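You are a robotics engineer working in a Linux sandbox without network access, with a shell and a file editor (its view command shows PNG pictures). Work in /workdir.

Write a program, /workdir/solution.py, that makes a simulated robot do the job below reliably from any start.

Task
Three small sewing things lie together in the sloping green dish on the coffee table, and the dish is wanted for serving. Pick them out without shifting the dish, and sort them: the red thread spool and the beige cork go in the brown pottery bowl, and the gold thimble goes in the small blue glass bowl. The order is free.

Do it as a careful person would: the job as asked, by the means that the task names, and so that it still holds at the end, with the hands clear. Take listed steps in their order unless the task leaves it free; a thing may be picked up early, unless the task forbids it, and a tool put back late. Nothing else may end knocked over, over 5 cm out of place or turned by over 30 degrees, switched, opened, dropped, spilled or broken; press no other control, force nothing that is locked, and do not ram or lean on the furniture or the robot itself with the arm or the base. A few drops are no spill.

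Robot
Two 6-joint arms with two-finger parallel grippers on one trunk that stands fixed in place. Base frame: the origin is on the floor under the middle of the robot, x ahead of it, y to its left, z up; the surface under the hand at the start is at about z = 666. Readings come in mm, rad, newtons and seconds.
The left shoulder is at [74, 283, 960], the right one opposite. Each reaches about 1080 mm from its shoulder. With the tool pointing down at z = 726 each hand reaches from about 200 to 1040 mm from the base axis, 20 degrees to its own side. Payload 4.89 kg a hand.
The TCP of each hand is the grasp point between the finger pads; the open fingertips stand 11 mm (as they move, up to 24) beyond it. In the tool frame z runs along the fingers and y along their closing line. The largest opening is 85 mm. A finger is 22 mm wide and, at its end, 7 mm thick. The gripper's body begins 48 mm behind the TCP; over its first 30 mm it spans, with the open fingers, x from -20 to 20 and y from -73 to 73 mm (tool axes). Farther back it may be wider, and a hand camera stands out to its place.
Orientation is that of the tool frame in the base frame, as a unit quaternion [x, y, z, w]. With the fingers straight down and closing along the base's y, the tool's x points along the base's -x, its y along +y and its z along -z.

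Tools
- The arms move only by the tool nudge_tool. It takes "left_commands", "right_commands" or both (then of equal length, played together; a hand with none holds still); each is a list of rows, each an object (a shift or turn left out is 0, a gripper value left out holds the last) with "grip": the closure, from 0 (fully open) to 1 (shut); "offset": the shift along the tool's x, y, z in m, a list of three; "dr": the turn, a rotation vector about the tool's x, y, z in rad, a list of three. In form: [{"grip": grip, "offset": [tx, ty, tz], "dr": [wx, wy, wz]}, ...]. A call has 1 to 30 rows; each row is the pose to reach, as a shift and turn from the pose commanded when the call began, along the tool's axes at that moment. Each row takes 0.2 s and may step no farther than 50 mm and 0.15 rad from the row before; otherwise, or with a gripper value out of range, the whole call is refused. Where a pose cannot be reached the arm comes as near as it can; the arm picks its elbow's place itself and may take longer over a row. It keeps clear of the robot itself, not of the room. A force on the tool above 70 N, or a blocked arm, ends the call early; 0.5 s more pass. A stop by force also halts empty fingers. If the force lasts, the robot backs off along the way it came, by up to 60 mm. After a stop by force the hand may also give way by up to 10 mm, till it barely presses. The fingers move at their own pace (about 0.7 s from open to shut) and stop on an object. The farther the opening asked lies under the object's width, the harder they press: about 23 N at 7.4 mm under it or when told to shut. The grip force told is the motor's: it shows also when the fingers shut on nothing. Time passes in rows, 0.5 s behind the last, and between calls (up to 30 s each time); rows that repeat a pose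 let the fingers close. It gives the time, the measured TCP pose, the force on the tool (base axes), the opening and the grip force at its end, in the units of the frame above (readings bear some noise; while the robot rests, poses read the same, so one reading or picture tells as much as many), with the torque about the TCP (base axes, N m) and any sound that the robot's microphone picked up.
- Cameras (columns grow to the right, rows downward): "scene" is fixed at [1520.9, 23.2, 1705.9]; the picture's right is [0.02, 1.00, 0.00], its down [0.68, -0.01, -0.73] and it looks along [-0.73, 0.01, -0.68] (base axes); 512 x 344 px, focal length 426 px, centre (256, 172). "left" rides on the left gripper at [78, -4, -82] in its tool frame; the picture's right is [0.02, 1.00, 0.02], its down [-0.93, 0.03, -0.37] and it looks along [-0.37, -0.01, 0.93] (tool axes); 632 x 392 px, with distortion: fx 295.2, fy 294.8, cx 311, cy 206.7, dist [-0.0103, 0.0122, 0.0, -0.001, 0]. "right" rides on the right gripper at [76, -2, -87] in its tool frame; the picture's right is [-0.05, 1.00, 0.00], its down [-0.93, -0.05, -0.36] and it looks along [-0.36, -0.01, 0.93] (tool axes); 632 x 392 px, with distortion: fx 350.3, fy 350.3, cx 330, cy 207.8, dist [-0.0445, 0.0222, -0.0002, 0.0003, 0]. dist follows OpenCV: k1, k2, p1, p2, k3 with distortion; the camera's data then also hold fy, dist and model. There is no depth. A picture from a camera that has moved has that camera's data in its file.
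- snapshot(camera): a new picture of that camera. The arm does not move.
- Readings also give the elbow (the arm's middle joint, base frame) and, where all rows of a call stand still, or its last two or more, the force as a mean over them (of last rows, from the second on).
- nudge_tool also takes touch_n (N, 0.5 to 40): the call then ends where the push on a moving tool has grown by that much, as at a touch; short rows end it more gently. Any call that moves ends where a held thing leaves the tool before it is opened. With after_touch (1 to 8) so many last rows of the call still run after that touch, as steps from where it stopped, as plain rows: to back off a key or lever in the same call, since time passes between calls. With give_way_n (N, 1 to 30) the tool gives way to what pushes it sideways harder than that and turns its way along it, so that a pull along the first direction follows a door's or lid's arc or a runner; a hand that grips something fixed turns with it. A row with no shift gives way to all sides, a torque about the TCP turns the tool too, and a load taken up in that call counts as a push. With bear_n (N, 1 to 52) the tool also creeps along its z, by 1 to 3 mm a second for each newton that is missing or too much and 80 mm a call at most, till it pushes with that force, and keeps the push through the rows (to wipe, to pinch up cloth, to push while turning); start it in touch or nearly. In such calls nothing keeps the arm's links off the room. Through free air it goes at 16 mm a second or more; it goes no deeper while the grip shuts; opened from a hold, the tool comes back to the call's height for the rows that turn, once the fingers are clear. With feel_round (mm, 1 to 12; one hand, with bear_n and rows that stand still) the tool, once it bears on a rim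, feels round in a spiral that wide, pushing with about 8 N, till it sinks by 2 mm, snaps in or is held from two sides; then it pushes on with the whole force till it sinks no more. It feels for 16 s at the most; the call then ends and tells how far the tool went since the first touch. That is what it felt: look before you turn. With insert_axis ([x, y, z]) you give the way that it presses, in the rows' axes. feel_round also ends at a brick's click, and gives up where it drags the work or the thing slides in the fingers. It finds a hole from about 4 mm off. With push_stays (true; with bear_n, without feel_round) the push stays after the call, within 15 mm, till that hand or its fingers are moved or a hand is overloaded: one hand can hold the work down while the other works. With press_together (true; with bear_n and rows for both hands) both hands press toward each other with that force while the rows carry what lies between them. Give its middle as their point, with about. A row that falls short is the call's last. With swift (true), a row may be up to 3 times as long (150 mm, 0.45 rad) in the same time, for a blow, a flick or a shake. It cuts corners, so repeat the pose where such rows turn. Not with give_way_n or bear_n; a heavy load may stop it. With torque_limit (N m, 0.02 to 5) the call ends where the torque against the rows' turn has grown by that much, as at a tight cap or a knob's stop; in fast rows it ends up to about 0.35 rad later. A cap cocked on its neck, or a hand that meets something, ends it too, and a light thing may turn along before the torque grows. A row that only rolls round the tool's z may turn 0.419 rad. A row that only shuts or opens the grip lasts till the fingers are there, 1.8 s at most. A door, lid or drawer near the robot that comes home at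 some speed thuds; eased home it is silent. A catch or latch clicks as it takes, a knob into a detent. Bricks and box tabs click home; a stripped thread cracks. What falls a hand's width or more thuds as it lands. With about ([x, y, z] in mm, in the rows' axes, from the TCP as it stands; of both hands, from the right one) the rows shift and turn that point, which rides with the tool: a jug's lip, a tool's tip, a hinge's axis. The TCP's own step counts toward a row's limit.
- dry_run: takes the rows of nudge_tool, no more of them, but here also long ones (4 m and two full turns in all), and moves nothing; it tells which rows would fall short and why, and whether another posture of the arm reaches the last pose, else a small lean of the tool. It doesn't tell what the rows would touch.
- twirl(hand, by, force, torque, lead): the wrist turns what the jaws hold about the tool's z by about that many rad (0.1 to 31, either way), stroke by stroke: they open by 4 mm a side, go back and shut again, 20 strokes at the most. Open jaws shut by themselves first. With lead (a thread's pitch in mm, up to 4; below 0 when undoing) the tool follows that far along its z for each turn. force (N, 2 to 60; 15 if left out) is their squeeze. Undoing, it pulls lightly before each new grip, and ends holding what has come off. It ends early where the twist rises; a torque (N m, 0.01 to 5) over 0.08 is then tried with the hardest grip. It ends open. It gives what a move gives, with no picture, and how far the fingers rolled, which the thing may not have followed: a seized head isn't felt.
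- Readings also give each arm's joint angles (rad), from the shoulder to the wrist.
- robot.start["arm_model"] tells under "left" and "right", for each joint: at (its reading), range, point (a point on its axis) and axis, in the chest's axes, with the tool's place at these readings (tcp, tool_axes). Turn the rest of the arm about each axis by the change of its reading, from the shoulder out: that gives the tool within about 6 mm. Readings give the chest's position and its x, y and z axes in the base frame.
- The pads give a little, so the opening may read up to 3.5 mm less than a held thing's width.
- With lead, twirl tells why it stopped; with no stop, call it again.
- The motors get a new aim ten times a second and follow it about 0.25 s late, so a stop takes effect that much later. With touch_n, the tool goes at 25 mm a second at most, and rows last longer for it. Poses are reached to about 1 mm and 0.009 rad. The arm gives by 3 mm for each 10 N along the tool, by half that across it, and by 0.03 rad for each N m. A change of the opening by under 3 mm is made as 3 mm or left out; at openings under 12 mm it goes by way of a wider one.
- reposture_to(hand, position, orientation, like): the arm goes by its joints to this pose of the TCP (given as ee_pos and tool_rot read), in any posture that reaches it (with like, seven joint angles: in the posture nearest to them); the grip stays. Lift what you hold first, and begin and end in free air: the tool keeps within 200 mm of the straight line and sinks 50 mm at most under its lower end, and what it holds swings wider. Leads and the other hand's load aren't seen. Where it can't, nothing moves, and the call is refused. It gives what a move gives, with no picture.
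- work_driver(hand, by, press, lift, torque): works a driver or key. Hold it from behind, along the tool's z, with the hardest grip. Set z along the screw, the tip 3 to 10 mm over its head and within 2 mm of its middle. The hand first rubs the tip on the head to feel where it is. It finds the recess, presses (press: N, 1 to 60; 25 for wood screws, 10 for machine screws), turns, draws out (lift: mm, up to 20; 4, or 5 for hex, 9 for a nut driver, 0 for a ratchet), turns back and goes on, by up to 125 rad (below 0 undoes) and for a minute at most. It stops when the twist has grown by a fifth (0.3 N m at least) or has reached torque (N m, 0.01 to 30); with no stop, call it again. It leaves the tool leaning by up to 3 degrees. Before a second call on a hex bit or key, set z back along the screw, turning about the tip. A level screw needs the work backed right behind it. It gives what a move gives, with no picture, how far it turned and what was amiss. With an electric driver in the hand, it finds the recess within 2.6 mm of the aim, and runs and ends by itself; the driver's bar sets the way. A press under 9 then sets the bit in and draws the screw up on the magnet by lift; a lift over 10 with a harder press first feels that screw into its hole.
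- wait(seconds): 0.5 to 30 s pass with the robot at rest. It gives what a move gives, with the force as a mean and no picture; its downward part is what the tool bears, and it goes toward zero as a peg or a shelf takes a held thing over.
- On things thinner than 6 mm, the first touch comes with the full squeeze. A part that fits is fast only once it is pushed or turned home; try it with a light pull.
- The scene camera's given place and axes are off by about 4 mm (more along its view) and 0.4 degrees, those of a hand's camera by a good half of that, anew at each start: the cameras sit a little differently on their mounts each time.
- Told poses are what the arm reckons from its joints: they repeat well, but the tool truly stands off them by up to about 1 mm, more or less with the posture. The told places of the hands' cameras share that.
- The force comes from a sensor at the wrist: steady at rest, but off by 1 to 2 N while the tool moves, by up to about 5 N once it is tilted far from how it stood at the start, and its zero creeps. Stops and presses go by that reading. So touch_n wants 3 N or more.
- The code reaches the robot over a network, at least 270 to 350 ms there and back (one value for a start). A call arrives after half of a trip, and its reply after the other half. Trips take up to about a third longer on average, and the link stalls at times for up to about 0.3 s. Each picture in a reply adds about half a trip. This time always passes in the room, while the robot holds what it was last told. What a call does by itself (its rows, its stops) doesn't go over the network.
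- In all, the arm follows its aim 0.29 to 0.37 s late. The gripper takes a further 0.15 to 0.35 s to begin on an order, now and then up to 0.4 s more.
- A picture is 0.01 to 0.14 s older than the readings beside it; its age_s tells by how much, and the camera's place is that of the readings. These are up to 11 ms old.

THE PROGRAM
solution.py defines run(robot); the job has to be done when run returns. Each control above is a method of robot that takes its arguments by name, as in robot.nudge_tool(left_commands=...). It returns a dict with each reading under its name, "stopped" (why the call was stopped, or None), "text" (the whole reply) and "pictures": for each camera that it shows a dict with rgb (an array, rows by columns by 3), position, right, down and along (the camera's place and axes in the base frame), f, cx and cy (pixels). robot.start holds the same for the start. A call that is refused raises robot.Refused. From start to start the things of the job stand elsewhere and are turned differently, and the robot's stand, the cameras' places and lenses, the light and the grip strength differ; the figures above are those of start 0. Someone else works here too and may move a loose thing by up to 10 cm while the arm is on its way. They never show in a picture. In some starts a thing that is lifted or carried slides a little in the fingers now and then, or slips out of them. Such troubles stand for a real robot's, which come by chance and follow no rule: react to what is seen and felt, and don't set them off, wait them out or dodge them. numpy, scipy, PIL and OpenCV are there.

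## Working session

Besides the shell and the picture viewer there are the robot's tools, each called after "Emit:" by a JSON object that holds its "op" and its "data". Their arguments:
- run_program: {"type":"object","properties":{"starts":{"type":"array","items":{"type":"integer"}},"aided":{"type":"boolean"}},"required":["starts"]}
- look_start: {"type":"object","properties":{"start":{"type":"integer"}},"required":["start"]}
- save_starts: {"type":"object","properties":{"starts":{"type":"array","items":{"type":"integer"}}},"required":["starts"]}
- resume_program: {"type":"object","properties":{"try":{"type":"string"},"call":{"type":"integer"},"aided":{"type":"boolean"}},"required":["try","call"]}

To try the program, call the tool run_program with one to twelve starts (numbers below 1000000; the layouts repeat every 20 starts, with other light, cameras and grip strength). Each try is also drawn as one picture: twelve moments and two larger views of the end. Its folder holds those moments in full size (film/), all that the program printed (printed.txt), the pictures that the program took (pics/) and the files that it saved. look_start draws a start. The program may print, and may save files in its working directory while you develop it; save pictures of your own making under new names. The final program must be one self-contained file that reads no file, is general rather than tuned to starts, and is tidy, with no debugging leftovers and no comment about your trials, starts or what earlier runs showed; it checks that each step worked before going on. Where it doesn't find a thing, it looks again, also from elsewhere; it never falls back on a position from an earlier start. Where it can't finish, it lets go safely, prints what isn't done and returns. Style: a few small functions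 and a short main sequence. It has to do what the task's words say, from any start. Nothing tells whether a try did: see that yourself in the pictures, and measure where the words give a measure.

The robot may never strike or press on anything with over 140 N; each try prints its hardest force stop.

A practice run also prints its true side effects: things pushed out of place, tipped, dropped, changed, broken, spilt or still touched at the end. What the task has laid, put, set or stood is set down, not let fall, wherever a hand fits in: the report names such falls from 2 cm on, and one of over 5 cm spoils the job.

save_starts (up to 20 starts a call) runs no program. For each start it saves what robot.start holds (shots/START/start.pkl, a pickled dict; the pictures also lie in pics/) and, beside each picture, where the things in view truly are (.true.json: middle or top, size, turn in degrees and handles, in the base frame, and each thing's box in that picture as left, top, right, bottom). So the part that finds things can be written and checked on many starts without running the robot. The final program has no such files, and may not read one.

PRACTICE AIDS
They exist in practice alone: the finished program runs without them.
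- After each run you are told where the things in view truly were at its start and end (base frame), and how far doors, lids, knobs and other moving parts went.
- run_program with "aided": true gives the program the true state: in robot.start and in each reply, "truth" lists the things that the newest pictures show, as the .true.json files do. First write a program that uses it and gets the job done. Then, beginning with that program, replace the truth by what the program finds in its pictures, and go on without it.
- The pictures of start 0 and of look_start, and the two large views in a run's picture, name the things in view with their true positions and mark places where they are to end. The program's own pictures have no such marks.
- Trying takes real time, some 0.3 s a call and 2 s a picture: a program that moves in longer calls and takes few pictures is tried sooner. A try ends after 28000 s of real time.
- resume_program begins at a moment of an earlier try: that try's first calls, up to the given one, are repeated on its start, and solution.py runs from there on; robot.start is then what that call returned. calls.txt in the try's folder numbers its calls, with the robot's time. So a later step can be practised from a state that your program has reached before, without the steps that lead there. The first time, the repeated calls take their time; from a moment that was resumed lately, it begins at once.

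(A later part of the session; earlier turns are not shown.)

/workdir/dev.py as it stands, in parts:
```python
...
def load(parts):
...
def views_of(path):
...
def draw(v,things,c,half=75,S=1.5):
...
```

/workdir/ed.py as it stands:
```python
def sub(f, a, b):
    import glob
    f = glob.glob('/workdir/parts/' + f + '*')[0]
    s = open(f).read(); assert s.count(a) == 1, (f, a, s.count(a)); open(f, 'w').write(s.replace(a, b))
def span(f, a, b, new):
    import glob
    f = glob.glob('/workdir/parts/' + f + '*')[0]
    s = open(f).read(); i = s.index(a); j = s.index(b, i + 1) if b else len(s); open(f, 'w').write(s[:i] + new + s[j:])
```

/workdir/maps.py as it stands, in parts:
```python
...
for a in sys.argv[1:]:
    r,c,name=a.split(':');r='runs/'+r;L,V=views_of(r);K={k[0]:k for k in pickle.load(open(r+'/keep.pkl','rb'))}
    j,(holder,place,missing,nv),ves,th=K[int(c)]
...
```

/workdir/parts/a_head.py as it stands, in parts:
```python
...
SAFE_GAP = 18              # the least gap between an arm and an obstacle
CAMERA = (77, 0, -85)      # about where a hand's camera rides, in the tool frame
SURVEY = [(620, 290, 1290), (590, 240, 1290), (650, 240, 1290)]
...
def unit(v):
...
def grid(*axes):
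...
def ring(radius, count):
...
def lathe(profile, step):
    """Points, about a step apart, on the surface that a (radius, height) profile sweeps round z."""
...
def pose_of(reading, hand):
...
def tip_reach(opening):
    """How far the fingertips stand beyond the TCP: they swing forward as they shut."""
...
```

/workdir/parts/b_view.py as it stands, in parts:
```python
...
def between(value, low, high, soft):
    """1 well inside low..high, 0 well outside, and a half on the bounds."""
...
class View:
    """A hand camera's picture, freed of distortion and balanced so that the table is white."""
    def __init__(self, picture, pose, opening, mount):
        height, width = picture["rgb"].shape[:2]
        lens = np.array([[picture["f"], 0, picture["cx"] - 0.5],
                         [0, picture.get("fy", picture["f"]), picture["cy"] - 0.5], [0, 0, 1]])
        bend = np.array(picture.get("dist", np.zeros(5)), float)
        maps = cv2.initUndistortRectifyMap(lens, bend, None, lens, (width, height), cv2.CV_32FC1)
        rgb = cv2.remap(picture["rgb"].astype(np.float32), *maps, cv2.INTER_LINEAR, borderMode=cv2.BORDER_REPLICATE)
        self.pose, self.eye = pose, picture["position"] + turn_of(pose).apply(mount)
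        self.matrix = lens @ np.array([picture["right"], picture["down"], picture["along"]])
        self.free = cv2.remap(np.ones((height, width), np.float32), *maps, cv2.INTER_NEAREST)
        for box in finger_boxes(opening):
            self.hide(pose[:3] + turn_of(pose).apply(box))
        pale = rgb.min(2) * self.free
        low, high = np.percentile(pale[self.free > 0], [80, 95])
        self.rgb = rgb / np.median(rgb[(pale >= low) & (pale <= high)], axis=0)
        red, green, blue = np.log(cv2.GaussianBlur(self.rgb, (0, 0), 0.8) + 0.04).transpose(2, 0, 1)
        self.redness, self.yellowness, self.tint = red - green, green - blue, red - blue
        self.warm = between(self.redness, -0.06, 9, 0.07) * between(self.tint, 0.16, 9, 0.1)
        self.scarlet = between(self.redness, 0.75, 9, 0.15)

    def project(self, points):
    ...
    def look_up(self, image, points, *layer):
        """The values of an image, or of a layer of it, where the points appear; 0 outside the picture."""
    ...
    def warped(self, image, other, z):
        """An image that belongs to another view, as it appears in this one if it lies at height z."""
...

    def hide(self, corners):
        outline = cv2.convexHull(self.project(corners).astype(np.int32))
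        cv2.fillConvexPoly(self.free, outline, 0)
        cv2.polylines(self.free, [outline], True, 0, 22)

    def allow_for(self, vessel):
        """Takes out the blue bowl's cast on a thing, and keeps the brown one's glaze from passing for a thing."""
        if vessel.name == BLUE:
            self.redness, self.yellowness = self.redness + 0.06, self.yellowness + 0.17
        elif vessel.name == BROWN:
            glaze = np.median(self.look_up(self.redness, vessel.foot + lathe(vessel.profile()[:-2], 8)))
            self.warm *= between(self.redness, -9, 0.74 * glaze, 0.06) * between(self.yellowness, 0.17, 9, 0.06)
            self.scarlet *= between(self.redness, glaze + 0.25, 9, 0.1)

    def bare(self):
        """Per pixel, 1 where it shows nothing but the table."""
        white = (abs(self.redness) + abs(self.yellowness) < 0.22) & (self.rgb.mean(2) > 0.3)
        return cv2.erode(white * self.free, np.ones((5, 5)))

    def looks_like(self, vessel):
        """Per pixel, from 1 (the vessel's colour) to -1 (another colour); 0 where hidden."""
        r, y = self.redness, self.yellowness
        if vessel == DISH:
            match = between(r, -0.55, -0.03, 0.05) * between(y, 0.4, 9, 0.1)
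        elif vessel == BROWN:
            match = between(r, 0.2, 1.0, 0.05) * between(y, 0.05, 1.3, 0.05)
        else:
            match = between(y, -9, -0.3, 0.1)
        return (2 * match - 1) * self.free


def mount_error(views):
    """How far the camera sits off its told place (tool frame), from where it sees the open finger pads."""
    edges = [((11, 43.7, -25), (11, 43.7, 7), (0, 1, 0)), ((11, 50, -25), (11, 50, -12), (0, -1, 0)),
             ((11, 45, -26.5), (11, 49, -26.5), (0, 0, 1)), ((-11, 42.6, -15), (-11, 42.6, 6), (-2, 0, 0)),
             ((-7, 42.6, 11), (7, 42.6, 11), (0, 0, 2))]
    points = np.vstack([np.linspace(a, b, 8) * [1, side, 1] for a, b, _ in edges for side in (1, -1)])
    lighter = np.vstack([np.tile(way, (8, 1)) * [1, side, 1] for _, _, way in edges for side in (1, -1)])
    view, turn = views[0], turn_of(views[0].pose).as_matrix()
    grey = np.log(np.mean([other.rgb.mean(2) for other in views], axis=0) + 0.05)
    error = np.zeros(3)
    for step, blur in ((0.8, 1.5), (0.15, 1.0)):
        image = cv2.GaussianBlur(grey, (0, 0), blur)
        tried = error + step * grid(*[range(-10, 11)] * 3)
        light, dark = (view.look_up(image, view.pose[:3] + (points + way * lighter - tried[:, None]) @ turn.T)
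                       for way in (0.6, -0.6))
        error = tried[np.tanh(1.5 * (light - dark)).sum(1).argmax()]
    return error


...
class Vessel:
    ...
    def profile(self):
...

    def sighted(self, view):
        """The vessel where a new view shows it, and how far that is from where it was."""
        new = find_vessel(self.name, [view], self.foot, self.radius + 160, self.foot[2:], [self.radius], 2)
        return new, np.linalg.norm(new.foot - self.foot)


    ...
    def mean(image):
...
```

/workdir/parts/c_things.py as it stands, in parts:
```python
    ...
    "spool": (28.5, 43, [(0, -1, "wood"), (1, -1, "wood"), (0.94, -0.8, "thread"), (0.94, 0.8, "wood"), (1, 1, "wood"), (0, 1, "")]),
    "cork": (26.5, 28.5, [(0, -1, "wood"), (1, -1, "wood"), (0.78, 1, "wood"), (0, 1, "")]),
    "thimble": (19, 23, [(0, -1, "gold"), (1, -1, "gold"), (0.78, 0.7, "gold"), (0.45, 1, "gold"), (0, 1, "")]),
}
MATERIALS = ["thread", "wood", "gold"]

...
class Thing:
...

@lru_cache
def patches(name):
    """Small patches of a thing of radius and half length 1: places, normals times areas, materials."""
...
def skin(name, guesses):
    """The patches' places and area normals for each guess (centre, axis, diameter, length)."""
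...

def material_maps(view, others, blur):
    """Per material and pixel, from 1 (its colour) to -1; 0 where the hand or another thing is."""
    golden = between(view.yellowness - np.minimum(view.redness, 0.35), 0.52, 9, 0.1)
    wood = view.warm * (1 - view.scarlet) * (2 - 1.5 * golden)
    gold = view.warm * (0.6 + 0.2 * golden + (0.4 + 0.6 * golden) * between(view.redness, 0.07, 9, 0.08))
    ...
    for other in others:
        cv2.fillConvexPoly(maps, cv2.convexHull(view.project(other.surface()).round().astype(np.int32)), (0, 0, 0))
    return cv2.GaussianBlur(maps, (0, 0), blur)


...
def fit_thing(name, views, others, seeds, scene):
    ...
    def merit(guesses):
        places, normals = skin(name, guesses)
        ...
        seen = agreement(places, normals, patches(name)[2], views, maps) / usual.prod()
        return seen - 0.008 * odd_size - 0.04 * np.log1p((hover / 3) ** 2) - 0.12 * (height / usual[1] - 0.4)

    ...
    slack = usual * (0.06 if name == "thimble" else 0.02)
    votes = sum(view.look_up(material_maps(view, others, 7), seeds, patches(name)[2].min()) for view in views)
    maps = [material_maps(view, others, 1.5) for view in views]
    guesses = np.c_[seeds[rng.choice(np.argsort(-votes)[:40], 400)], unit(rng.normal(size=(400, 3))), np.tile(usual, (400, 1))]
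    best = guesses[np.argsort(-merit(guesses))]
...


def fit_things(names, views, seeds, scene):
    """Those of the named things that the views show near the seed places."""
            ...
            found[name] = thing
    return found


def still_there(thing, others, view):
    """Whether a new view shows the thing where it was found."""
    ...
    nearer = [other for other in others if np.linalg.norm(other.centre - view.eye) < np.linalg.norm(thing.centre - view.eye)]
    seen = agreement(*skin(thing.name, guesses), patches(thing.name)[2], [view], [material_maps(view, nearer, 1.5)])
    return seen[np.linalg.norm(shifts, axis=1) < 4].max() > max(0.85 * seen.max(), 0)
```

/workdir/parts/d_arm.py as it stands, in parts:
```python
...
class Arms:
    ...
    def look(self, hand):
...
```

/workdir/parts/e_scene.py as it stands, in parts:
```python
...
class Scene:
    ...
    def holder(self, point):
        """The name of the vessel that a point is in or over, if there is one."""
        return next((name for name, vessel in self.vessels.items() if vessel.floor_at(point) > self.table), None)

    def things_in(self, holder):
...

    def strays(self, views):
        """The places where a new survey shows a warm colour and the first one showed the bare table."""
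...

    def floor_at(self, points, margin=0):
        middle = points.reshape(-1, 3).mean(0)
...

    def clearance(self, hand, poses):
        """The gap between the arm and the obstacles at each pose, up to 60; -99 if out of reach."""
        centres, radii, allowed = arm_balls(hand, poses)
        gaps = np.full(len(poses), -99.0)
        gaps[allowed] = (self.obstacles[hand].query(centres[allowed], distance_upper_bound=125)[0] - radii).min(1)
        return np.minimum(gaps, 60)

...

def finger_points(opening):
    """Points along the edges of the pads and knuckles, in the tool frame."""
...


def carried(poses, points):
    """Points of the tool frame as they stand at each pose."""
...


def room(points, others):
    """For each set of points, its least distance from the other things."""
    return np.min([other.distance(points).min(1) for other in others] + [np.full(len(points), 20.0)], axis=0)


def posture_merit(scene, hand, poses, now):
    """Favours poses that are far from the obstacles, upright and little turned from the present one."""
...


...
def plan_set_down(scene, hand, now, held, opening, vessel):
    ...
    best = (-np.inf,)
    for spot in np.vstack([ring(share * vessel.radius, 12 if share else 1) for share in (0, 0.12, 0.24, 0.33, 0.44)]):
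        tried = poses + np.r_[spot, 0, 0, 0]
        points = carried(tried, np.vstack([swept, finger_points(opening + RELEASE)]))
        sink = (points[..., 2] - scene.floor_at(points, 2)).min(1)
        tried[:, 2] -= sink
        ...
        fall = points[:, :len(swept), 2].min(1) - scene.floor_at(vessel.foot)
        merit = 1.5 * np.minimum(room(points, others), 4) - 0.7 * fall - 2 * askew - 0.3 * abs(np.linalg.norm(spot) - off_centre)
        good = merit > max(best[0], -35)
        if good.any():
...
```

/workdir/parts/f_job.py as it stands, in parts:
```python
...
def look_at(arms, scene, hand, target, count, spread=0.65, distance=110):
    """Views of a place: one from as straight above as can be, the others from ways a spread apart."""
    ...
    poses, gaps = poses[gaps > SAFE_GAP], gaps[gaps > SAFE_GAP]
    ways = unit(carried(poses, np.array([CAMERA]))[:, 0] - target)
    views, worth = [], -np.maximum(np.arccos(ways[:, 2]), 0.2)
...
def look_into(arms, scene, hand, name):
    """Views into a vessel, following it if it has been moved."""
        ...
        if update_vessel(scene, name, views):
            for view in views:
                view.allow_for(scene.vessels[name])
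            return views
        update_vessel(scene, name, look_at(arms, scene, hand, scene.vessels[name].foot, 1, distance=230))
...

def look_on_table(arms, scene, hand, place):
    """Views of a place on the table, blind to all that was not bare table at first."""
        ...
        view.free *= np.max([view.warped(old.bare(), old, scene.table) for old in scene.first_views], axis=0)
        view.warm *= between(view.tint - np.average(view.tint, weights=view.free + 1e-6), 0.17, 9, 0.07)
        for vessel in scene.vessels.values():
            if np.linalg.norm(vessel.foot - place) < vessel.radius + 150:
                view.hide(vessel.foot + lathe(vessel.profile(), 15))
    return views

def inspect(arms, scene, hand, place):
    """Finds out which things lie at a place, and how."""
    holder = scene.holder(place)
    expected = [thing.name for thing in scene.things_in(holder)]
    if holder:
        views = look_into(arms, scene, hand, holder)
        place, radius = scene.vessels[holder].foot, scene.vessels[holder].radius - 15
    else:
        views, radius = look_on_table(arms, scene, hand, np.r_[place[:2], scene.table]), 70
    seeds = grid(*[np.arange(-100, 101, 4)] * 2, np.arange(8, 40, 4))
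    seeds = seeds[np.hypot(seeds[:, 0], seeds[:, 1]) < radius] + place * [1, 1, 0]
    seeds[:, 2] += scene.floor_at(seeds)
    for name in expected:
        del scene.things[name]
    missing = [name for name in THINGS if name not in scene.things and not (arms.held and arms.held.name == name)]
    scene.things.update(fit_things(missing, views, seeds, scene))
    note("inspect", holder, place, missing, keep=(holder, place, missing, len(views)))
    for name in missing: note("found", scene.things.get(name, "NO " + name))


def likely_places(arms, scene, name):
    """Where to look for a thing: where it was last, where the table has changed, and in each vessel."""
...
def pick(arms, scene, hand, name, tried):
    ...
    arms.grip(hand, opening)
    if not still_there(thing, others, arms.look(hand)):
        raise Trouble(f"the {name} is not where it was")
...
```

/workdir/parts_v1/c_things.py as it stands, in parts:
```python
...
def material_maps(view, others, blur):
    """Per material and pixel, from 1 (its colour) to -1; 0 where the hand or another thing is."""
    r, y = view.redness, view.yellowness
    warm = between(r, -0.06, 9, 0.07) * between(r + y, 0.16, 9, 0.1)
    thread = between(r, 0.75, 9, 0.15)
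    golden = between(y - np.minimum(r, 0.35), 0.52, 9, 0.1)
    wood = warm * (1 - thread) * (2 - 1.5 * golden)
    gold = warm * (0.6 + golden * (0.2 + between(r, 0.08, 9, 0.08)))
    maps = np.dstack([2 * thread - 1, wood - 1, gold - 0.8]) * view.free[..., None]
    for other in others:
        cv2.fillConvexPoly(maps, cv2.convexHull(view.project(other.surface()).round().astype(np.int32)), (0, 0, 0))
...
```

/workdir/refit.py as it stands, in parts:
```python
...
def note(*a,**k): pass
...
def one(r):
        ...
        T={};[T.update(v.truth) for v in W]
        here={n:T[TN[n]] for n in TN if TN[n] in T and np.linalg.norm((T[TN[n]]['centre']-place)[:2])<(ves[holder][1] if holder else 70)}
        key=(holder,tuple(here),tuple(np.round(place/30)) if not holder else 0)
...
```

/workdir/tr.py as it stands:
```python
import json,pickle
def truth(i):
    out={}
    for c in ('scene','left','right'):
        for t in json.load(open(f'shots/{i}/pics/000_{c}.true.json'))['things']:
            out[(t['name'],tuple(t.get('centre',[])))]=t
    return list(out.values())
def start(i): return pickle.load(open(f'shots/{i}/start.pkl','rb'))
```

View /workdir/pics/o.png

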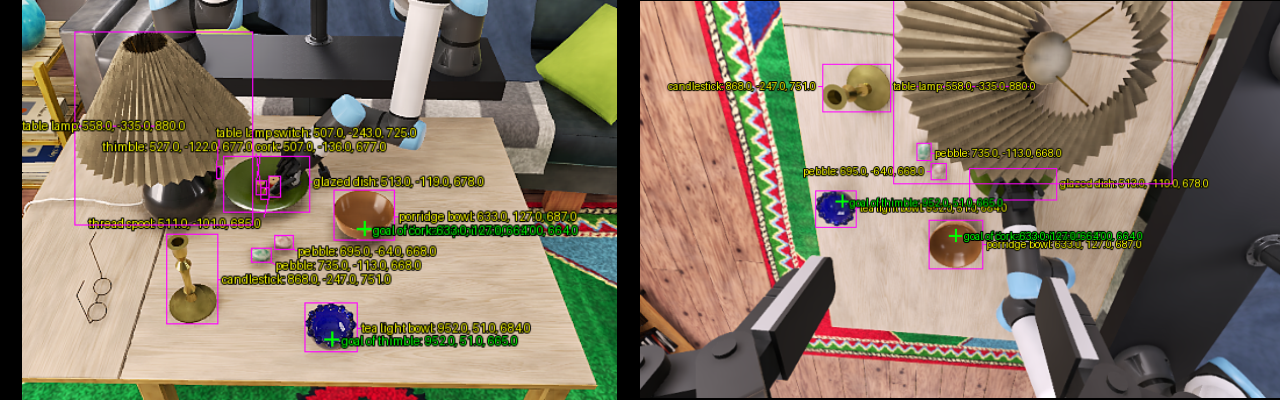

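```bash
cd /workdir && python - <<'E'
from ed import *
sub('b', '''        self.warm = between(self.redness, -0.06, 9, 0.07) * between(self.tint, 0.16, 9, 0.1)
        self.scarlet = between(self.redness, 0.75, 9, 0.15)
''', '''        self.ground = 0     # per pixel, 1 where it has the colour of what the things lie on
''')
span('b', '    def allow_for', '    def bare', '''    def allow_for(self, vessel):
        """Sets the colours against those of the vessel that the things lie in, or of the table if in none."""
        if vessel is None:
            self.ground = between(self.tint - np.average(self.tint, weights=self.free + 1e-6), -9, 0.17, 0.07)
            return
        glaze = np.median(self.look_up(self.redness, vessel.foot + lathe(vessel.profile()[:-2], 8)))
        if vessel.name == DISH:
            self.redness = self.redness - glaze - 0.2
        elif vessel.name == BROWN:
            gleam = between(self.yellowness, -9, 0.17, 0.06) * (self.redness < glaze)
            self.ground = np.maximum(between(self.redness, 0.74 * glaze, glaze + 0.25, 0.06), gleam)

''')
span('c', '    golden = between', '    for other in others', '''    r, y = view.redness, view.yellowness
    thread = between(r, 0.75, 9, 0.15)
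    golden = between(y - np.minimum(r, 0.35), 0.58, 9, 0.12)
    wood = between(r, -0.05, 0.75, 0.07) * between(view.tint, 0.16, 9, 0.1) * (1 - 0.7 * golden)
    gold = np.minimum(np.interp(r, [-0.22, -0.08, 0.08, 0.2, 0.4], [0.1, 0.5, 0.85, 1, 1.5]),
                      np.interp(y, [-0.3, 0.1, 0.4, 0.7], [0.1, 0.5, 0.75, 1.5]))
    maps = np.dstack([(2 * match * (1 - view.ground) - 1) * view.free for match in (thread, wood, gold)])
''')
sub('c', '''    votes = sum(view.look_up(material_maps(view, others, 7), seeds, patches(name)[2].min()) for view in views)
    maps = [material_maps(view, others, 1.5) for view in views]
''', '''    maps = [material_maps(view, others) for view in views]
    votes = sum(view.look_up(cv2.blur(np.maximum(evidence[..., patches(name)[2].min()], 0), (17, 17)), seeds).clip(0) ** 0.5
                for view, evidence in zip(views, maps))
''')
sub('c', 'def material_maps(view, others, blur)', 'def material_maps(view, others)')
sub('c', '(0, 0), blur)', '(0, 0), 1.2)')
sub('c', 'material_maps(view, nearer, 1.5)', 'material_maps(view, nearer)')
sub('c', '''        return seen - 0.008 * odd_size - 0.04 * np.log1p((hover / 3) ** 2) - 0.12 * (height / usual[1] - 0.4)''',
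'''        unlikely = np.log1p((hover / 3) ** 2) + np.log1p((np.minimum(room(places[:, ::4], others), 0) / 3) ** 2)
        return seen - 0.008 * odd_size - 0.04 * unlikely - 0.12 * (height / usual[1] - 0.4)''')
s=open('parts/e_scene.py').read(); i=s.index('def room'); j=s.index('def posture_merit'); room=s[i:j]
open('parts/e_scene.py','w').write(s[:i]+s[j:])
sub('c','@lru_cache\n',room+'@lru_cache\n')
sub('f', '''            for view in views:
                view.allow_for(scene.vessels[name])
''', '')
sub('f', '''        view.warm *= between(view.tint - np.average(view.tint, weights=view.free + 1e-6), 0.17, 9, 0.07)
''', '')
span('f', 'def look_on_table', 'def likely_places', '''def inspect(arms, scene, hand, place):
    """Finds out which things lie at a place, and how."""
    holder = scene.holder(place)
    expected = scene.things_in(holder)
    if holder:
        views = look_into(arms, scene, hand, holder)
        place, radius = scene.vessels[holder].foot, scene.vessels[holder].radius - 15
    else:
        views, radius = look_at(arms, scene, hand, np.r_[place[:2], scene.table], 3), 90
    seeds = grid(*[np.arange(-100, 101, 4)] * 2, np.arange(8, 70, 4)) + np.r_[place[:2], scene.table]
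    seeds = seeds[(np.linalg.norm((seeds - place)[:, :2], axis=1) < radius) & (abs(seeds[:, 2] - scene.floor_at(seeds) - 22) < 16)]
    for thing in expected:
        del scene.things[thing.name]
    missing = [name for name in THINGS if name not in scene.things and not (arms.held and arms.held.name == name)]
    found = fit_things(missing, [scene.prepared(view, holder) for view in views], seeds, scene)
    scene.things.update({thing.name: thing for thing in found if scene.holder(thing.centre) == holder})
    note("inspect", holder, place, missing, keep=(holder, place, missing, len(views)))
    for name in missing: note("found", scene.things.get(name, "NO " + name))


''')
sub('c', '    return found\n', '    return list(found.values())\n')
sub('f', 'still_there(thing, others, arms.look(hand))', 'still_there(thing, others, scene.prepared(arms.look(hand), scene.holder(thing.centre)))')
sub('e', '''    def strays(self''', '''    def prepared(self, view, holder):
        """A view made ready to find things in a vessel, or on the part of the table that was bare at first."""
        if not holder:
            view.free *= np.max([view.warped(old.bare(), old, self.table) for old in self.first_views], axis=0)
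            for vessel in self.vessels.values():
                if np.linalg.norm((vessel.foot - view.eye)[:2]) < vessel.radius + 300:
                    view.hide(vessel.foot + lathe(vessel.profile(), 15), margin=5)
        view.allow_for(self.vessels.get(holder))
        return view

    def strays(self''')
span('b', '    def hide(self', '    def allow_for', '''    def hide(self, corners, margin=11):
        ahead = corners[(corners - self.eye) @ self.matrix[2] > 1]
        if len(ahead):
            outline = cv2.convexHull(self.project(ahead).astype(np.int32))
            cv2.fillConvexPoly(self.free, outline, 0)
            cv2.polylines(self.free, [outline], True, 0, 2 * margin)

''')
sub('e', '''                if np.linalg.norm((vessel.foot - view.eye)[:2]) < vessel.radius + 300:
                    view.hide''', '''                view.hide''')
span('b', '    def floor_at', '    def sighted', '''    def top_at(self, points, margin=0):
        """The greatest height of the vessel, from its foot, within the margin round each point."""
        out = np.hypot(points[..., 0] - self.foot[0], points[..., 1] - self.foot[1])
        return np.interp(out + margin, *self.profile().T) * (out < self.radius + margin)

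    def floor_at(self, points):
        """The height of the vessel below each point, from its foot; 0 beside it and under its flaring wall."""
        return self.top_at(points) * (points[..., 2] - self.foot[2] > self.top_at(points, -8) - 10)

''')
sub('e', 'if vessel.floor_at(point) > self.table)', 'if vessel.floor_at(point))')
span('e', '    def floor_at', '    def clearance', '''    def floor_at(self, points):
        middle = points.reshape(-1, 3).mean(0)
        near = [vessel for vessel in self.vessels.values() if np.linalg.norm(middle - vessel.foot) < vessel.radius + 180]
        return self.table + sum(vessel.floor_at(points) for vessel in near)

''')
sub('e', 'sink = (points[..., 2] - scene.floor_at(points, 2)).min(1)', 'sink = (points[..., 2] - scene.table - vessel.top_at(points, 2)).min(1)')
sub('e', '''        gaps = np.full(len(poses), -99.0)
''', '''        allowed &= carried(poses, CAMERA)[:, 0, 2] > self.table + 60
        gaps = np.full(len(poses), -99.0)
''')
sub('a', 'CAMERA = (77, 0, -85)      #', 'CAMERA = [(77, 0, -85)]    #')
sub('f', 'carried(poses, np.array([CAMERA]))', 'carried(poses, CAMERA)')
span('e', 'def finger_points', 'def carried', '''def hand_points(opening):
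    """Points along the edges of the pads, the knuckles, the camera and the gripper's body, in the tool frame."""
    half, tip = opening / 2, tip_reach(opening)
    points = [grid([-11, -4, 4, 11], [half, half + 7.5], [tip, tip - 8, tip - 17])]
    for wide, out, back in ((11, 0, 28), (11, 11, 28), (11, 15, 35), (14, 21, 41), (14, 28, 47), (20, 34, 55), (20, 39, 68)):
        points.append(grid([-wide, 0, wide], [half + out], [tip - back]))
    points = np.vstack(points + [grid([-66, -50, -35, 35, 55, 75, 95], [20], [-76])])
    return np.vstack([points, points * [1, -1, 1]])


''')
s=open('parts/e_scene.py').read().replace('finger_points','hand_points'); open('parts/e_scene.py','w').write(s)
sub('e', "for share in (0, 0.12, 0.24, 0.33, 0.44)])", "for share in (0, 0.12, 0.24, 0.33, 0.44, 0.55)])")
sub('e', "merit = 1.5 * np.minimum(room(points, others), 4) - 0.7 * fall", "merit = np.interp(room(points, others), [-15, 1, 4], [-70, -4, 0]) - 0.7 * fall")
sub('e', 'max(best[0], -35)', 'max(best[0], -45)')
E
export OMP_NUM_THREADS=1 OPENBLAS_NUM_THREADS=1; time python refit.py runs/009_* runs/010_*
```

```text
009_start13 22:gr s0.58/2 c0.63/2 t0.60/2 | 45:br s0.71/3 | 52:gr c0.69/1 t0.79/2 | 75:br s0.69/3 c0.62/5 | 81:gr t0.52/1 | 104:bl t0.55/1 | 127:No | 133:No | 139:No | 145:gr | 200:No
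009_start16 22:gr s0.39/0 c0.49/2 t0.26/4 | 45:br s0.72/2 | 51:gr c0.71/2 t0.35/7 | 73:br s0.70/3 c0.49/3 | 79:gr t0.70/1 | 115:bl t0.54/1
009_start18 22:gr s0.47/1 c0.49/1 t0.54/5 | 44:br s0.76/2 | 50:gr c0.80/2 t0.86/1 | 72:br s0.68/3 c0.50/2 | 78:gr FALSE-cork0.20 t0.60/1 | 100:bl t0.61/3
009_start2 22:gr MISS-spool c0.59/1 t1.13/27 | 44:br s0.78/1 | 50:gr c0.57/1 t0.56/3 | 72:br s0.75/0 c0.54/5 | 78:gr FALSE-cork0.23 t0.37/2 | 101:bl t0.50/1
009_start4 22:gr s0.33/3 c0.47/2 t0.64/10 | 45:br s0.72/2 | 51:gr c0.80/2 t0.87/2 | 73:br s0.72/3 c0.33/9 | 80:gr t0.82/2 | 102:bl t0.59/3
009_start7 22:gr s0.43/0 c0.54/1 t0.62/1 | 44:br s0.75/2 | 50:gr c0.77/2 t0.84/2 | 72:br s0.71/2 c0.60/2 | 78:gr t0.66/1 | 100:bl t0.78/1
010_start1 22:gr s0.44/1 c0.77/1 t0.38/1 | 38:No s0.68/1 | 61:br s0.69/2 | 67:gr c0.76/2 t0.55/2 | 104:No c0.87/1 | 116:No c0.83/1 | 139:br s0.73/2 c0.63/3 | 145:gr t0.56/2 | 161:No | 184:No t0.80/2 | 207:bl t0.70/1
010_start11 22:gr s0.28/1 c0.71/1 t0.46/1 | 39:No | 85:br s0.71/2 | 91:gr c0.78/2 t0.57/1 | 107:No c0.77/1 | 130:br s0.73/3 c0.40/1 | 136:gr t0.56/1 | 152:No | 199:bl t0.43/2
010_start14 22:gr s0.18/1 c0.66/1 t0.60/1 | 38:No s0.50/1 | 61:No s0.50/2 | 67:gr c0.80/2 t0.56/1 | 77:br | 82:bl | 103:br c0.59/2 | 109:gr FALSE-cork0.33 t0.36/1 | 125:No t0.70/1 | 139:No FALSE-thimble0.65 | 163:bl t0.52/1
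010_start5 22:gr s0.34/1 c0.59/1 t0.55/2 | 38:No FALSE-spool0.67 | 61:No s0.66/2 | 84:br s0.65/1 | 90:gr c0.74/2 t0.39/2 | 129:br s0.65/2 c0.60/3 | 135:gr t0.29/2 | 166:bl
010_start8 22:gr s0.53/1 c0.73/2 t0.74/2 | 36:br | 59:No s0.61/1 | 82:br s0.64/2 | 89:gr c0.72/1 t0.60/1 | 103:br s0.63/2 c0.67/3 | 109:gr t0.59/2 | 125:No t0.59/1 | 148:bl t0.49/1
010_start9 22:gr MISS-spool c0.35/2 t0.63/1 | 36:br | 59:No s0.57/2 | 82:br s0.70/1 | 89:gr c0.59/2 t0.65/2 | 105:No c0.79/1 | 128:br s0.70/1 c0.50/2 | 134:gr t0.47/1 | 150:No | 181:bl
real	4m6.745s
user	7m42.412s
sys	0m4.139s
```

```bash
cd /workdir && cat > t12.py <<'E'
from dev import *
def note(*a,**k): pass
load('abcde')
np.set_printoptions(precision=2,suppress=True,linewidth=200)
for r in sys.argv[1:]:
    L,V=views_of(r);K=pickle.load(open(r+'/keep.pkl','rb'));out={}
    for j,(holder,place,missing,nv),ves,th in K:
        if holder!=DISH: continue
        name=[n for n in missing if n in th]
        if not name or name[0] in out: continue
        t=Thing(**th[name[0]]);W=[v for v in V if v.call<=j][-nv:];R=[];Y=[]
        for v in W:
            P,N=skin(t.name,np.r_[t.centre,t.axis,t.diameter,t.length][None]);m=(np.sum(unit(N[0])*unit(v.eye-P[0]),1)>.45)&(patches(t.name)[2]==patches(t.name)[2].min())
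            R+=list(v.look_up(v.redness,P[0][m]));Y+=list(v.look_up(v.yellowness,P[0][m]))
        d=Vessel(DISH,*ves[DISH],1);g=np.array([np.median(v.look_up(v.redness,d.foot+lathe(d.profile()[:-2],8))) for v in W])
        out[t.name]='%s r%s y%s'%(t.name[0],np.percentile(R or [0],[15,50]),np.percentile(Y or [0],[15,50,85]))+(' dish%s'%g if t.name=='spool' else '')
    print(r[-7:],' '.join(out.values()))
E
python t12.py runs/009_* runs/010_*; python maps.py 009_start2:22:spool 010_start9:22:spool 010_start14:22:spool
```

```text
start13 s r[1.06 1.63] y[-0.26 -0.19  0.24] dish[-0.16 -0.11 -0.12] c r[0.11 0.14] y[0.42 0.53 0.72] t r[0.02 0.12] y[0.46 0.8  1.11]
start16 s r[1.24 1.42] y[0.05 0.13 0.22] dish[-0.19 -0.1  -0.19] c r[0.09 0.16] y[0.21 0.28 0.47] t r[0.03 0.11] y[0.78 0.91 1.26]
start18 s r[1.49 1.64] y[0.11 0.19 0.33] dish[-0.24 -0.23 -0.2 ] c r[0.12 0.14] y[0.36 0.39 0.57] t r[-0.   0.1] y[0.77 1.02 1.53]
_start2 s r[1.  1.3] y[0.67 0.79 0.93] dish[-0.08 -0.09 -0.09] c r[0.1  0.12] y[0.4  0.42 0.75] t r[0.03 0.12] y[0.46 1.   1.4 ]
_start4 s r[1.15 1.37] y[0.   0.08 0.25] dish[-0.18 -0.11 -0.11] c r[0.12 0.16] y[0.26 0.31 0.49] t r[0.05 0.16] y[0.6  0.91 1.32]
_start7 s r[1.26 1.52] y[-0.28 -0.24 -0.1 ] dish[-0.16 -0.08 -0.13] c r[0.14 0.18] y[0.38 0.44 0.6 ] t r[0.03 0.15] y[0.64 1.02 1.41]
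_start1 s r[1.04 1.38] y[-0.01  0.03  0.26] dish[-0.18 -0.16 -0.14] c r[0.14 0.17] y[0.39 0.42 0.62] t r[0.03 0.12] y[0.79 1.15 1.52]
start11 s r[0.86 1.14] y[0.09 0.14 0.27] dish[-0.16 -0.07 -0.11] c r[0.09 0.11] y[0.21 0.24 0.36] t r[0.03 0.12] y[0.58 0.7  0.96]
start14 s r[0.76 1.35] y[-0.05  0.06  0.32] dish[-0.15 -0.14 -0.08] c r[0.08 0.1 ] y[0.23 0.27 0.42] t r[-0.01  0.06] y[0.34 1.08 1.65]
_start5 s r[1.11 1.2 ] y[0.28 0.32 0.39] dish[-0.17 -0.15 -0.15] c r[0.08 0.1 ] y[0.31 0.36 0.56]
_start8 s r[0.67 1.26] y[-0.02  0.02  0.27] dish[-0.22 -0.15 -0.22] c r[0.1  0.11] y[0.37 0.4  0.58] t r[0.01 0.09] y[0.68 0.94 1.2 ]
_start9 s r[1.21 1.34] y[-0.25 -0.18  0.05] dish[-0.09 -0.08 -0.05] c r[0.07 0.09] y[0.31 0.34 0.56] t r[0.06 0.16] y[0.39 0.77 1.21]
009_start2:22:spool {'cork': np.float64(0.59), 'thimble': np.float64(1.13)} [-0.2, -0.2, -0.2]Traceback (most recent call last):
  File "/workdir/maps.py", line 21, in <module>
    m=material_maps(v,[t for n,t in sc.things.items() if n!=name],1.5)
TypeError: material_maps() takes 2 positional arguments but 3 were given
```

View /workdir/pics/o.png

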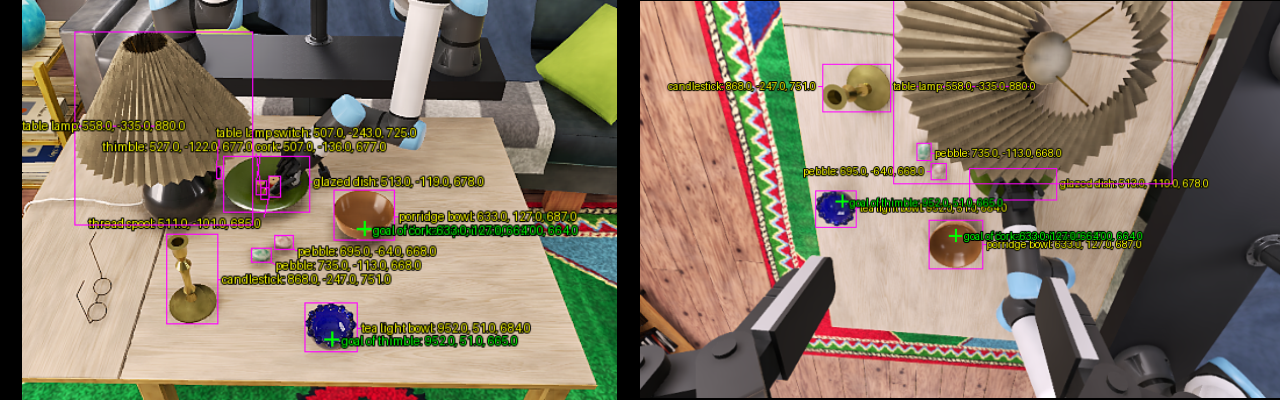

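Emit:
{"op": "save_starts", "data": {"starts": [100,101,102,103,104,105,106,107,108,109,110,111,112,113,114,115,116,117,118,119]}}

```text
shots/100: start.pkl, pics/000_scene.true.json, pics/000_right.true.json, pics/000_left.true.json
shots/101: start.pkl, pics/000_scene.true.json, pics/000_right.true.json, pics/000_left.true.json
shots/102: start.pkl, pics/000_scene.true.json, pics/000_right.true.json, pics/000_left.true.json
shots/103: start.pkl, pics/000_scene.true.json, pics/000_right.true.json, pics/000_left.true.json
shots/104: start.pkl, pics/000_scene.true.json, pics/000_right.true.json, pics/000_left.true.json
shots/105: start.pkl, pics/000_scene.true.json, pics/000_right.true.json, pics/000_left.true.json
shots/106: start.pkl, pics/000_scene.true.json, pics/000_right.true.json, pics/000_left.true.json
shots/107: start.pkl, pics/000_scene.true.json, pics/000_right.true.json, pics/000_left.true.json
shots/108: start.pkl, pics/000_scene.true.json, pics/000_right.true.json, pics/000_left.true.json
shots/109: start.pkl, pics/000_scene.true.json, pics/000_right.true.json, pics/000_left.true.json
shots/110: start.pkl, pics/000_scene.true.json, pics/000_right.true.json, pics/000_left.true.json
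shots/111: start.pkl, pics/000_scene.true.json, pics/000_right.true.json, pics/000_left.true.json
shots/112: start.pkl, pics/000_scene.true.json, pics/000_right.true.json, pics/000_left.true.json
shots/113: start.pkl, pics/000_scene.true.json, pics/000_right.true.json, pics/000_left.true.json
shots/114: start.pkl, pics/000_scene.true.json, pics/000_right.true.json, pics/000_left.true.json
shots/115: start.pkl, pics/000_scene.true.json, pics/000_right.true.json, pics/000_left.true.json
shots/116: start.pkl, pics/000_scene.true.json, pics/000_right.true.json, pics/000_left.true.json
shots/117: start.pkl, pics/000_scene.true.json, pics/000_right.true.json, pics/000_left.true.json
shots/118: start.pkl, pics/000_scene.true.json, pics/000_right.true.json, pics/000_left.true.json
shots/119: start.pkl, pics/000_scene.true.json, pics/000_right.true.json, pics/000_left.true.json
```

Emit:
{"op": "save_starts", "data": {"starts": [120,121,122,123,124,125,126,127,128,129,130,131,132,133,134,135,136,137,138,139]}}

```text
shots/120: start.pkl, pics/000_scene.true.json, pics/000_right.true.json, pics/000_left.true.json
shots/121: start.pkl, pics/000_scene.true.json, pics/000_right.true.json, pics/000_left.true.json
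shots/122: start.pkl, pics/000_scene.true.json, pics/000_right.true.json, pics/000_left.true.json
shots/123: start.pkl, pics/000_scene.true.json, pics/000_right.true.json, pics/000_left.true.json
shots/124: start.pkl, pics/000_scene.true.json, pics/000_right.true.json, pics/000_left.true.json
shots/125: start.pkl, pics/000_scene.true.json, pics/000_right.true.json, pics/000_left.true.json
shots/126: start.pkl, pics/000_scene.true.json, pics/000_right.true.json, pics/000_left.true.json
shots/127: start.pkl, pics/000_scene.true.json, pics/000_right.true.json, pics/000_left.true.json
shots/128: start.pkl, pics/000_scene.true.json, pics/000_right.true.json, pics/000_left.true.json
shots/129: start.pkl, pics/000_scene.true.json, pics/000_right.true.json, pics/000_left.true.json
shots/130: start.pkl, pics/000_scene.true.json, pics/000_right.true.json, pics/000_left.true.json
shots/131: start.pkl, pics/000_scene.true.json, pics/000_right.true.json, pics/000_left.true.json
shots/132: start.pkl, pics/000_scene.true.json, pics/000_right.true.json, pics/000_left.true.json
shots/133: start.pkl, pics/000_scene.true.json, pics/000_right.true.json, pics/000_left.true.json
shots/134: start.pkl, pics/000_scene.true.json, pics/000_right.true.json, pics/000_left.true.json
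shots/135: start.pkl, pics/000_scene.true.json, pics/000_right.true.json, pics/000_left.true.json
shots/136: start.pkl, pics/000_scene.true.json, pics/000_right.true.json, pics/000_left.true.json
shots/137: start.pkl, pics/000_scene.true.json, pics/000_right.true.json, pics/000_left.true.json
shots/138: start.pkl, pics/000_scene.true.json, pics/000_right.true.json, pics/000_left.true.json
shots/139: start.pkl, pics/000_scene.true.json, pics/000_right.true.json, pics/000_left.true.json
```

Emit:
{"op": "save_starts", "data": {"starts": [140,141,142,143,144,145,146,147,148,149,150,151,152,153,154,155,156,157,158,159]}}

```text
shots/140: start.pkl, pics/000_scene.true.json, pics/000_right.true.json, pics/000_left.true.json
shots/141: start.pkl, pics/000_scene.true.json, pics/000_right.true.json, pics/000_left.true.json
shots/142: start.pkl, pics/000_scene.true.json, pics/000_right.true.json, pics/000_left.true.json
shots/143: start.pkl, pics/000_scene.true.json, pics/000_right.true.json, pics/000_left.true.json
shots/144: start.pkl, pics/000_scene.true.json, pics/000_right.true.json, pics/000_left.true.json
shots/145: start.pkl, pics/000_scene.true.json, pics/000_right.true.json, pics/000_left.true.json
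shots/146: start.pkl, pics/000_scene.true.json, pics/000_right.true.json, pics/000_left.true.json
shots/147: start.pkl, pics/000_scene.true.json, pics/000_right.true.json, pics/000_left.true.json
shots/148: start.pkl, pics/000_scene.true.json, pics/000_right.true.json, pics/000_left.true.json
shots/149: start.pkl, pics/000_scene.true.json, pics/000_right.true.json, pics/000_left.true.json
shots/150: start.pkl, pics/000_scene.true.json, pics/000_right.true.json, pics/000_left.true.json
shots/151: start.pkl, pics/000_scene.true.json, pics/000_right.true.json, pics/000_left.true.json
shots/152: start.pkl, pics/000_scene.true.json, pics/000_right.true.json, pics/000_left.true.json
shots/153: start.pkl, pics/000_scene.true.json, pics/000_right.true.json, pics/000_left.true.json
shots/154: start.pkl, pics/000_scene.true.json, pics/000_right.true.json, pics/000_left.true.json
shots/155: start.pkl, pics/000_scene.true.json, pics/000_right.true.json, pics/000_left.true.json
shots/156: start.pkl, pics/000_scene.true.json, pics/000_right.true.json, pics/000_left.true.json
shots/157: start.pkl, pics/000_scene.true.json, pics/000_right.true.json, pics/000_left.true.json
shots/158: start.pkl, pics/000_scene.true.json, pics/000_right.true.json, pics/000_left.true.json
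shots/159: start.pkl, pics/000_scene.true.json, pics/000_right.true.json, pics/000_left.true.json
```

```bash
cd /workdir && cat > t13.py <<'E'
from dev import *
def note(*a,**k): pass
load('abcde')
np.set_printoptions(precision=2,suppress=True,linewidth=200)
S={};ims=[]
for i in list(range(20))+list(range(100,160)):
    s=start(i);T={t['name']:t for t in truth(i)};row={}
    for cam in ('scene','left','right'):
        pose=pose_of(s,cam) if cam!='scene' else np.array([3000,0,3000,0,0,0.])
        v=View(s['pictures'][cam],pose,85,np.zeros(3));vis={t['name'] for t in json.load(open(f'shots/{i}/pics/000_{cam}.true.json'))['things']}
        for n,rr in (('glazed dish',.68),('porridge bowl',.5),('tea light bowl',.4)):
            if n in vis:
                P=T[n]['centre']+ring(rr*T[n]['size'][0]/2,40)+[0,0,12 if n[0]=='g' else 20];ok=v.look_up(v.free,P)>0
                if ok.mean()>.6: S.setdefault((n,cam=='scene'),[]).append((i,np.median(v.look_up(v.redness,P)[ok]),np.median(v.look_up(v.yellowness,P)[ok])))
        if cam=='scene' and i>=100: ims.append(draw(v,[],np.array(T.get('glazed dish',T.get('cork'))['centre']),42,1.25))
for k,a in S.items():
    a=np.array(a);print(k,len(a),'r',np.percentile(a[:,1],[0,5,50,95,100]),a[np.argsort(a[:,1])[[0,1,-3,-2,-1]],0],'y',np.percentile(a[:,2],[0,5,50,95,100]),a[np.argsort(a[:,2])[[0,1,-2,-1]],0])
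for i in (1,101,121,141,16,116,136): print(i,[(t['name'][-5:],t['centre'],t['size'][0],t['tilt']) for t in sorted(truth(i),key=lambda t:t['name']) if t['name'] in('glazed dish','thimble','tea light bowl')])
cv2.imwrite('pics/o.png',np.vstack([np.hstack(ims[k:k+15]) for k in range(0,60,15)]))
E
python t13.py
```

```text
('glazed dish', True) 70 r [-0.25 -0.24 -0.18 -0.12 -0.09] [134. 126. 129. 149.   9.] y [0.59 0.66 0.97 1.25 1.4 ] [110. 128. 112. 122.]
('porridge bowl', True) 80 r [-0.29  0.31  0.4   0.48  0.52] [101. 156. 152.   2. 116.] y [-0.14  0.31  0.47  0.65  0.71] [101. 121. 118. 112.]
('tea light bowl', True) 80 r [-0.34 -0.26 -0.04  0.12  0.23] [ 15.   0. 118. 158. 136.] y [-2.16 -1.8  -1.36 -1.04 -0.06] [136. 103. 124. 148.]
('glazed dish', False) 96 r [-0.27 -0.23 -0.18 -0.09  0.08] [144. 153. 136. 100. 122.] y [0.19 0.64 1.   1.3  1.46] [122. 100.  18. 144.]
('porridge bowl', False) 63 r [0.31 0.33 0.41 0.49 0.55] [153. 105. 142.  15. 155.] y [0.25 0.32 0.47 0.61 0.7 ] [  3. 132.  16. 106.]
('tea light bowl', False) 70 r [-0.27 -0.22 -0.03  0.15  0.28] [156. 155.  16. 136. 120.] y [-1.94 -1.63 -1.21 -1.03 -0.87] [120. 103.  10. 122.]
1 [(' dish', [800.0, -152.0, 694.0], 223.0, 0), (' bowl', [529.0, 222.0, 698.0], 92.0, 0), ('imble', [800.0, -134.0, 686.0], 19.0, 96)]
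101 [(' dish', [800.0, -152.0, 694.0], 223.0, 0), (' bowl', [529.0, 222.0, 698.0], 92.0, 0), ('imble', [800.0, -134.0, 686.0], 19.0, 96)]
121 [(' dish', [800.0, -152.0, 694.0], 223.0, 0), (' bowl', [529.0, 222.0, 698.0], 92.0, 0), ('imble', [800.0, -134.0, 686.0], 19.0, 96)]
141 [(' dish', [800.0, -152.0, 694.0], 223.0, 0), (' bowl', [529.0, 222.0, 698.0], 92.0, 0), ('imble', [800.0, -134.0, 686.0], 19.0, 96)]
16 [(' bowl', [621.0, 25.0, 638.0], 81.0, 0), ('imble', [807.0, -205.0, 639.0], 19.0, 28)]
116 [(' dish', [774.0, -199.0, 634.0], 203.0, 0), (' bowl', [621.0, 25.0, 638.0], 81.0, 0), ('imble', [807.0, -205.0, 639.0], 19.0, 28)]
136 [(' dish', [774.0, -199.0, 634.0], 203.0, 0), (' bowl', [621.0, 25.0, 638.0], 81.0, 0), ('imble', [807.0, -205.0, 639.0], 19.0, 28)]
```

View /workdir/pics/o.png

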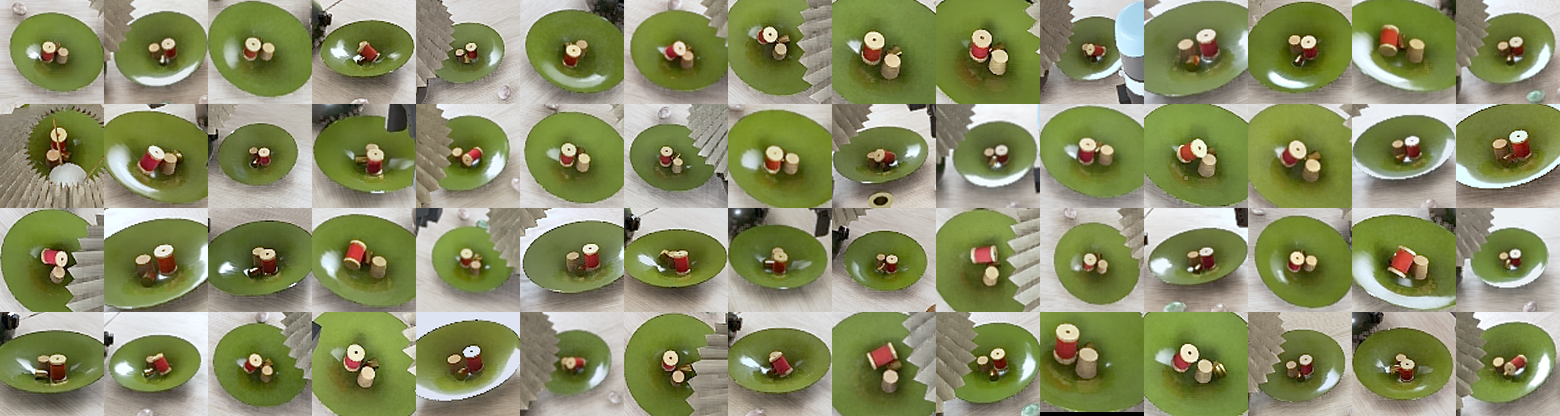

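```bash
cd /workdir && python - <<'E'
from ed import *
sub('b', '''            self.redness = self.redness - glaze - 0.2
''', '''            self.ground = between(self.redness, -9, glaze + 0.07, 0.04) * between(self.yellowness, 0.5, 9, 0.1)
''')
sub('b', 'between(r, -0.55, -0.03, 0.05) * between(y, 0.4, 9, 0.1)', 'between(r, -0.55, 0.02, 0.05) * between(y, 0.4, 9, 0.1)')
span('c', '    golden = between', '    for other in others', '''    warm = between(r, -0.05, 0.75, 0.07) * between(view.tint, 0.16, 9, 0.1)
    wood = np.maximum(warm * (1 - 0.6 * between(y, 0.9, 9, 0.15)), 0.6 * between(view.rgb.min(2), 0.8, 9, 0.1))
    cork = warm * (1 - 0.8 * between(y - np.minimum(r, 0.35), 0.52, 9, 0.1))
    gold = np.minimum(np.interp(r, [-0.22, -0.08, 0.08, 0.2, 0.4, 0.7, 1], [0.1, 0.5, 0.85, 1, 1.5, 1.5, 0.5]),
                      np.interp(y, [-0.3, 0.1, 0.4, 0.7], [0.1, 0.5, 0.7, 1.5]))
    maps = np.dstack([(2 * match * (1 - view.ground) - 1) * view.free for match in (thread, wood, cork, gold)])
''')
sub('c', '(0, 0, 0))', '(0, 0, 0, 0))')
sub('c', '["thread", "wood", "gold"]', '["thread", "wood", "cork", "gold"]')
sub('c', '[(0, -1, "wood"), (1, -1, "wood"), (0.78, 1, "wood"), (0, 1, "")]', '[(0, -1, "cork"), (1, -1, "cork"), (0.78, 1, "cork"), (0, 1, "")]')
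E
sed -i 's/ if n!=name\],1.5)/ if n!=name])/; s/m\[...,2 if name==.thimble. else 1\]/m[...,{"thimble":3,"cork":2,"spool":1}[name]]/' maps.py; sed -i 's/if holder else 70/if holder else 110/' refit.py
export OMP_NUM_THREADS=1 OPENBLAS_NUM_THREADS=1; time python refit.py runs/009_* runs/010_*
```

```text
009_start13 22:gr s0.66/3 c0.67/2 t0.62/1 | 45:br s0.71/3 | 52:gr c0.61/2 t0.84/2 | 75:br s0.69/3 c0.62/5 | 81:gr t0.59/2 | 104:bl t0.54/1 | 127:No | 133:No | 139:No MISS-spool MISS-cork | 145:gr | 200:No
009_start16 22:gr s0.49/1 c0.52/2 t0.30/1 | 45:br s0.72/2 | 51:gr c0.66/1 t0.24/7 | 73:br s0.70/3 c0.49/3 | 79:gr t0.48/1 | 115:bl t0.52/2
009_start18 22:gr s0.49/1 c0.47/1 t0.46/7 | 44:br s0.76/2 | 50:gr c0.77/1 t0.73/2 | 72:br s0.68/3 c0.50/2 | 78:gr FALSE-cork0.19 t0.42/2 | 100:bl t0.61/3
009_start2 22:gr s0.51/1 c0.67/1 t0.62/5 | 44:br s0.78/1 | 50:gr c0.58/1 t0.79/5 | 72:br s0.75/0 c0.52/4 | 78:gr FALSE-cork0.24 t0.53/2 | 101:bl t0.49/1
009_start4 22:gr s0.47/2 c0.47/2 t0.71/4 | 45:br s0.72/2 | 51:gr c0.78/2 t0.86/2 | 73:br s0.72/3 c0.33/9 | 80:gr t0.69/1 | 102:bl t0.58/3
009_start7 22:gr s0.47/1 c0.50/1 t0.72/1 | 44:br s0.75/2 | 50:gr c0.77/2 t0.96/2 | 72:br s0.71/2 c0.60/2 | 78:gr t0.70/1 | 100:bl t0.77/1
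010_start1 22:gr s0.47/2 c0.75/1 t0.39/1 | 38:No s0.68/1 | 61:br s0.69/2 | 67:gr c0.73/2 t0.50/2 | 104:No c0.86/1 | 116:No c0.82/1 | 139:br s0.73/2 c0.63/3 | 145:gr t0.49/2 | 161:No | 184:No t0.80/2 | 207:bl t0.69/1
010_start11 22:gr s0.52/2 c0.79/1 t0.54/1 | 39:No MISS-spool | 85:br s0.71/2 | 91:gr c0.75/2 t0.60/0 | 107:No MISS-spool c0.77/1 | 130:br s0.73/3 c0.40/1 | 136:gr t0.55/1 | 152:No | 199:bl t0.40/2
010_start14 22:gr s0.46/1 c0.77/1 t0.67/2 | 38:No s0.50/1 | 61:No s0.49/2 | 67:gr c0.79/1 t0.58/1 | 77:br | 82:bl | 103:br c0.59/2 | 109:gr FALSE-cork0.34 t0.37/1 | 125:No t0.69/1 | 139:No t0.64/1 | 163:bl t0.52/1 | 170:No s0.50/1 MISS-cork | 193:No s0.55/1 MISS-cork
010_start5 22:gr s0.47/1 c0.59/1 t0.62/2 | 38:No s0.67/2 | 61:No s0.66/2 | 84:br s0.65/1 | 90:gr c0.72/2 t0.40/3 | 129:br s0.65/2 c0.60/3 | 135:gr t0.31/2 | 166:bl
010_start8 22:gr s0.55/1 c0.72/2 t0.68/2 | 36:br | 59:No s0.61/1 | 82:br s0.64/2 | 89:gr c0.68/2 t0.47/1 | 103:br s0.63/2 c0.67/3 | 109:gr t0.45/1 | 125:No t0.58/1 | 148:bl t0.48/1
010_start9 22:gr s0.37/1 c0.58/1 t0.83/1 | 36:br | 59:No s0.57/2 | 82:br s0.70/1 | 89:gr c0.75/2 t0.89/2 | 105:No MISS-spool c0.79/1 | 128:br s0.70/1 c0.50/2 | 134:gr t0.66/1 | 150:No | 181:bl
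real	3m57.718s
user	7m28.261s
sys	0m5.121s
```

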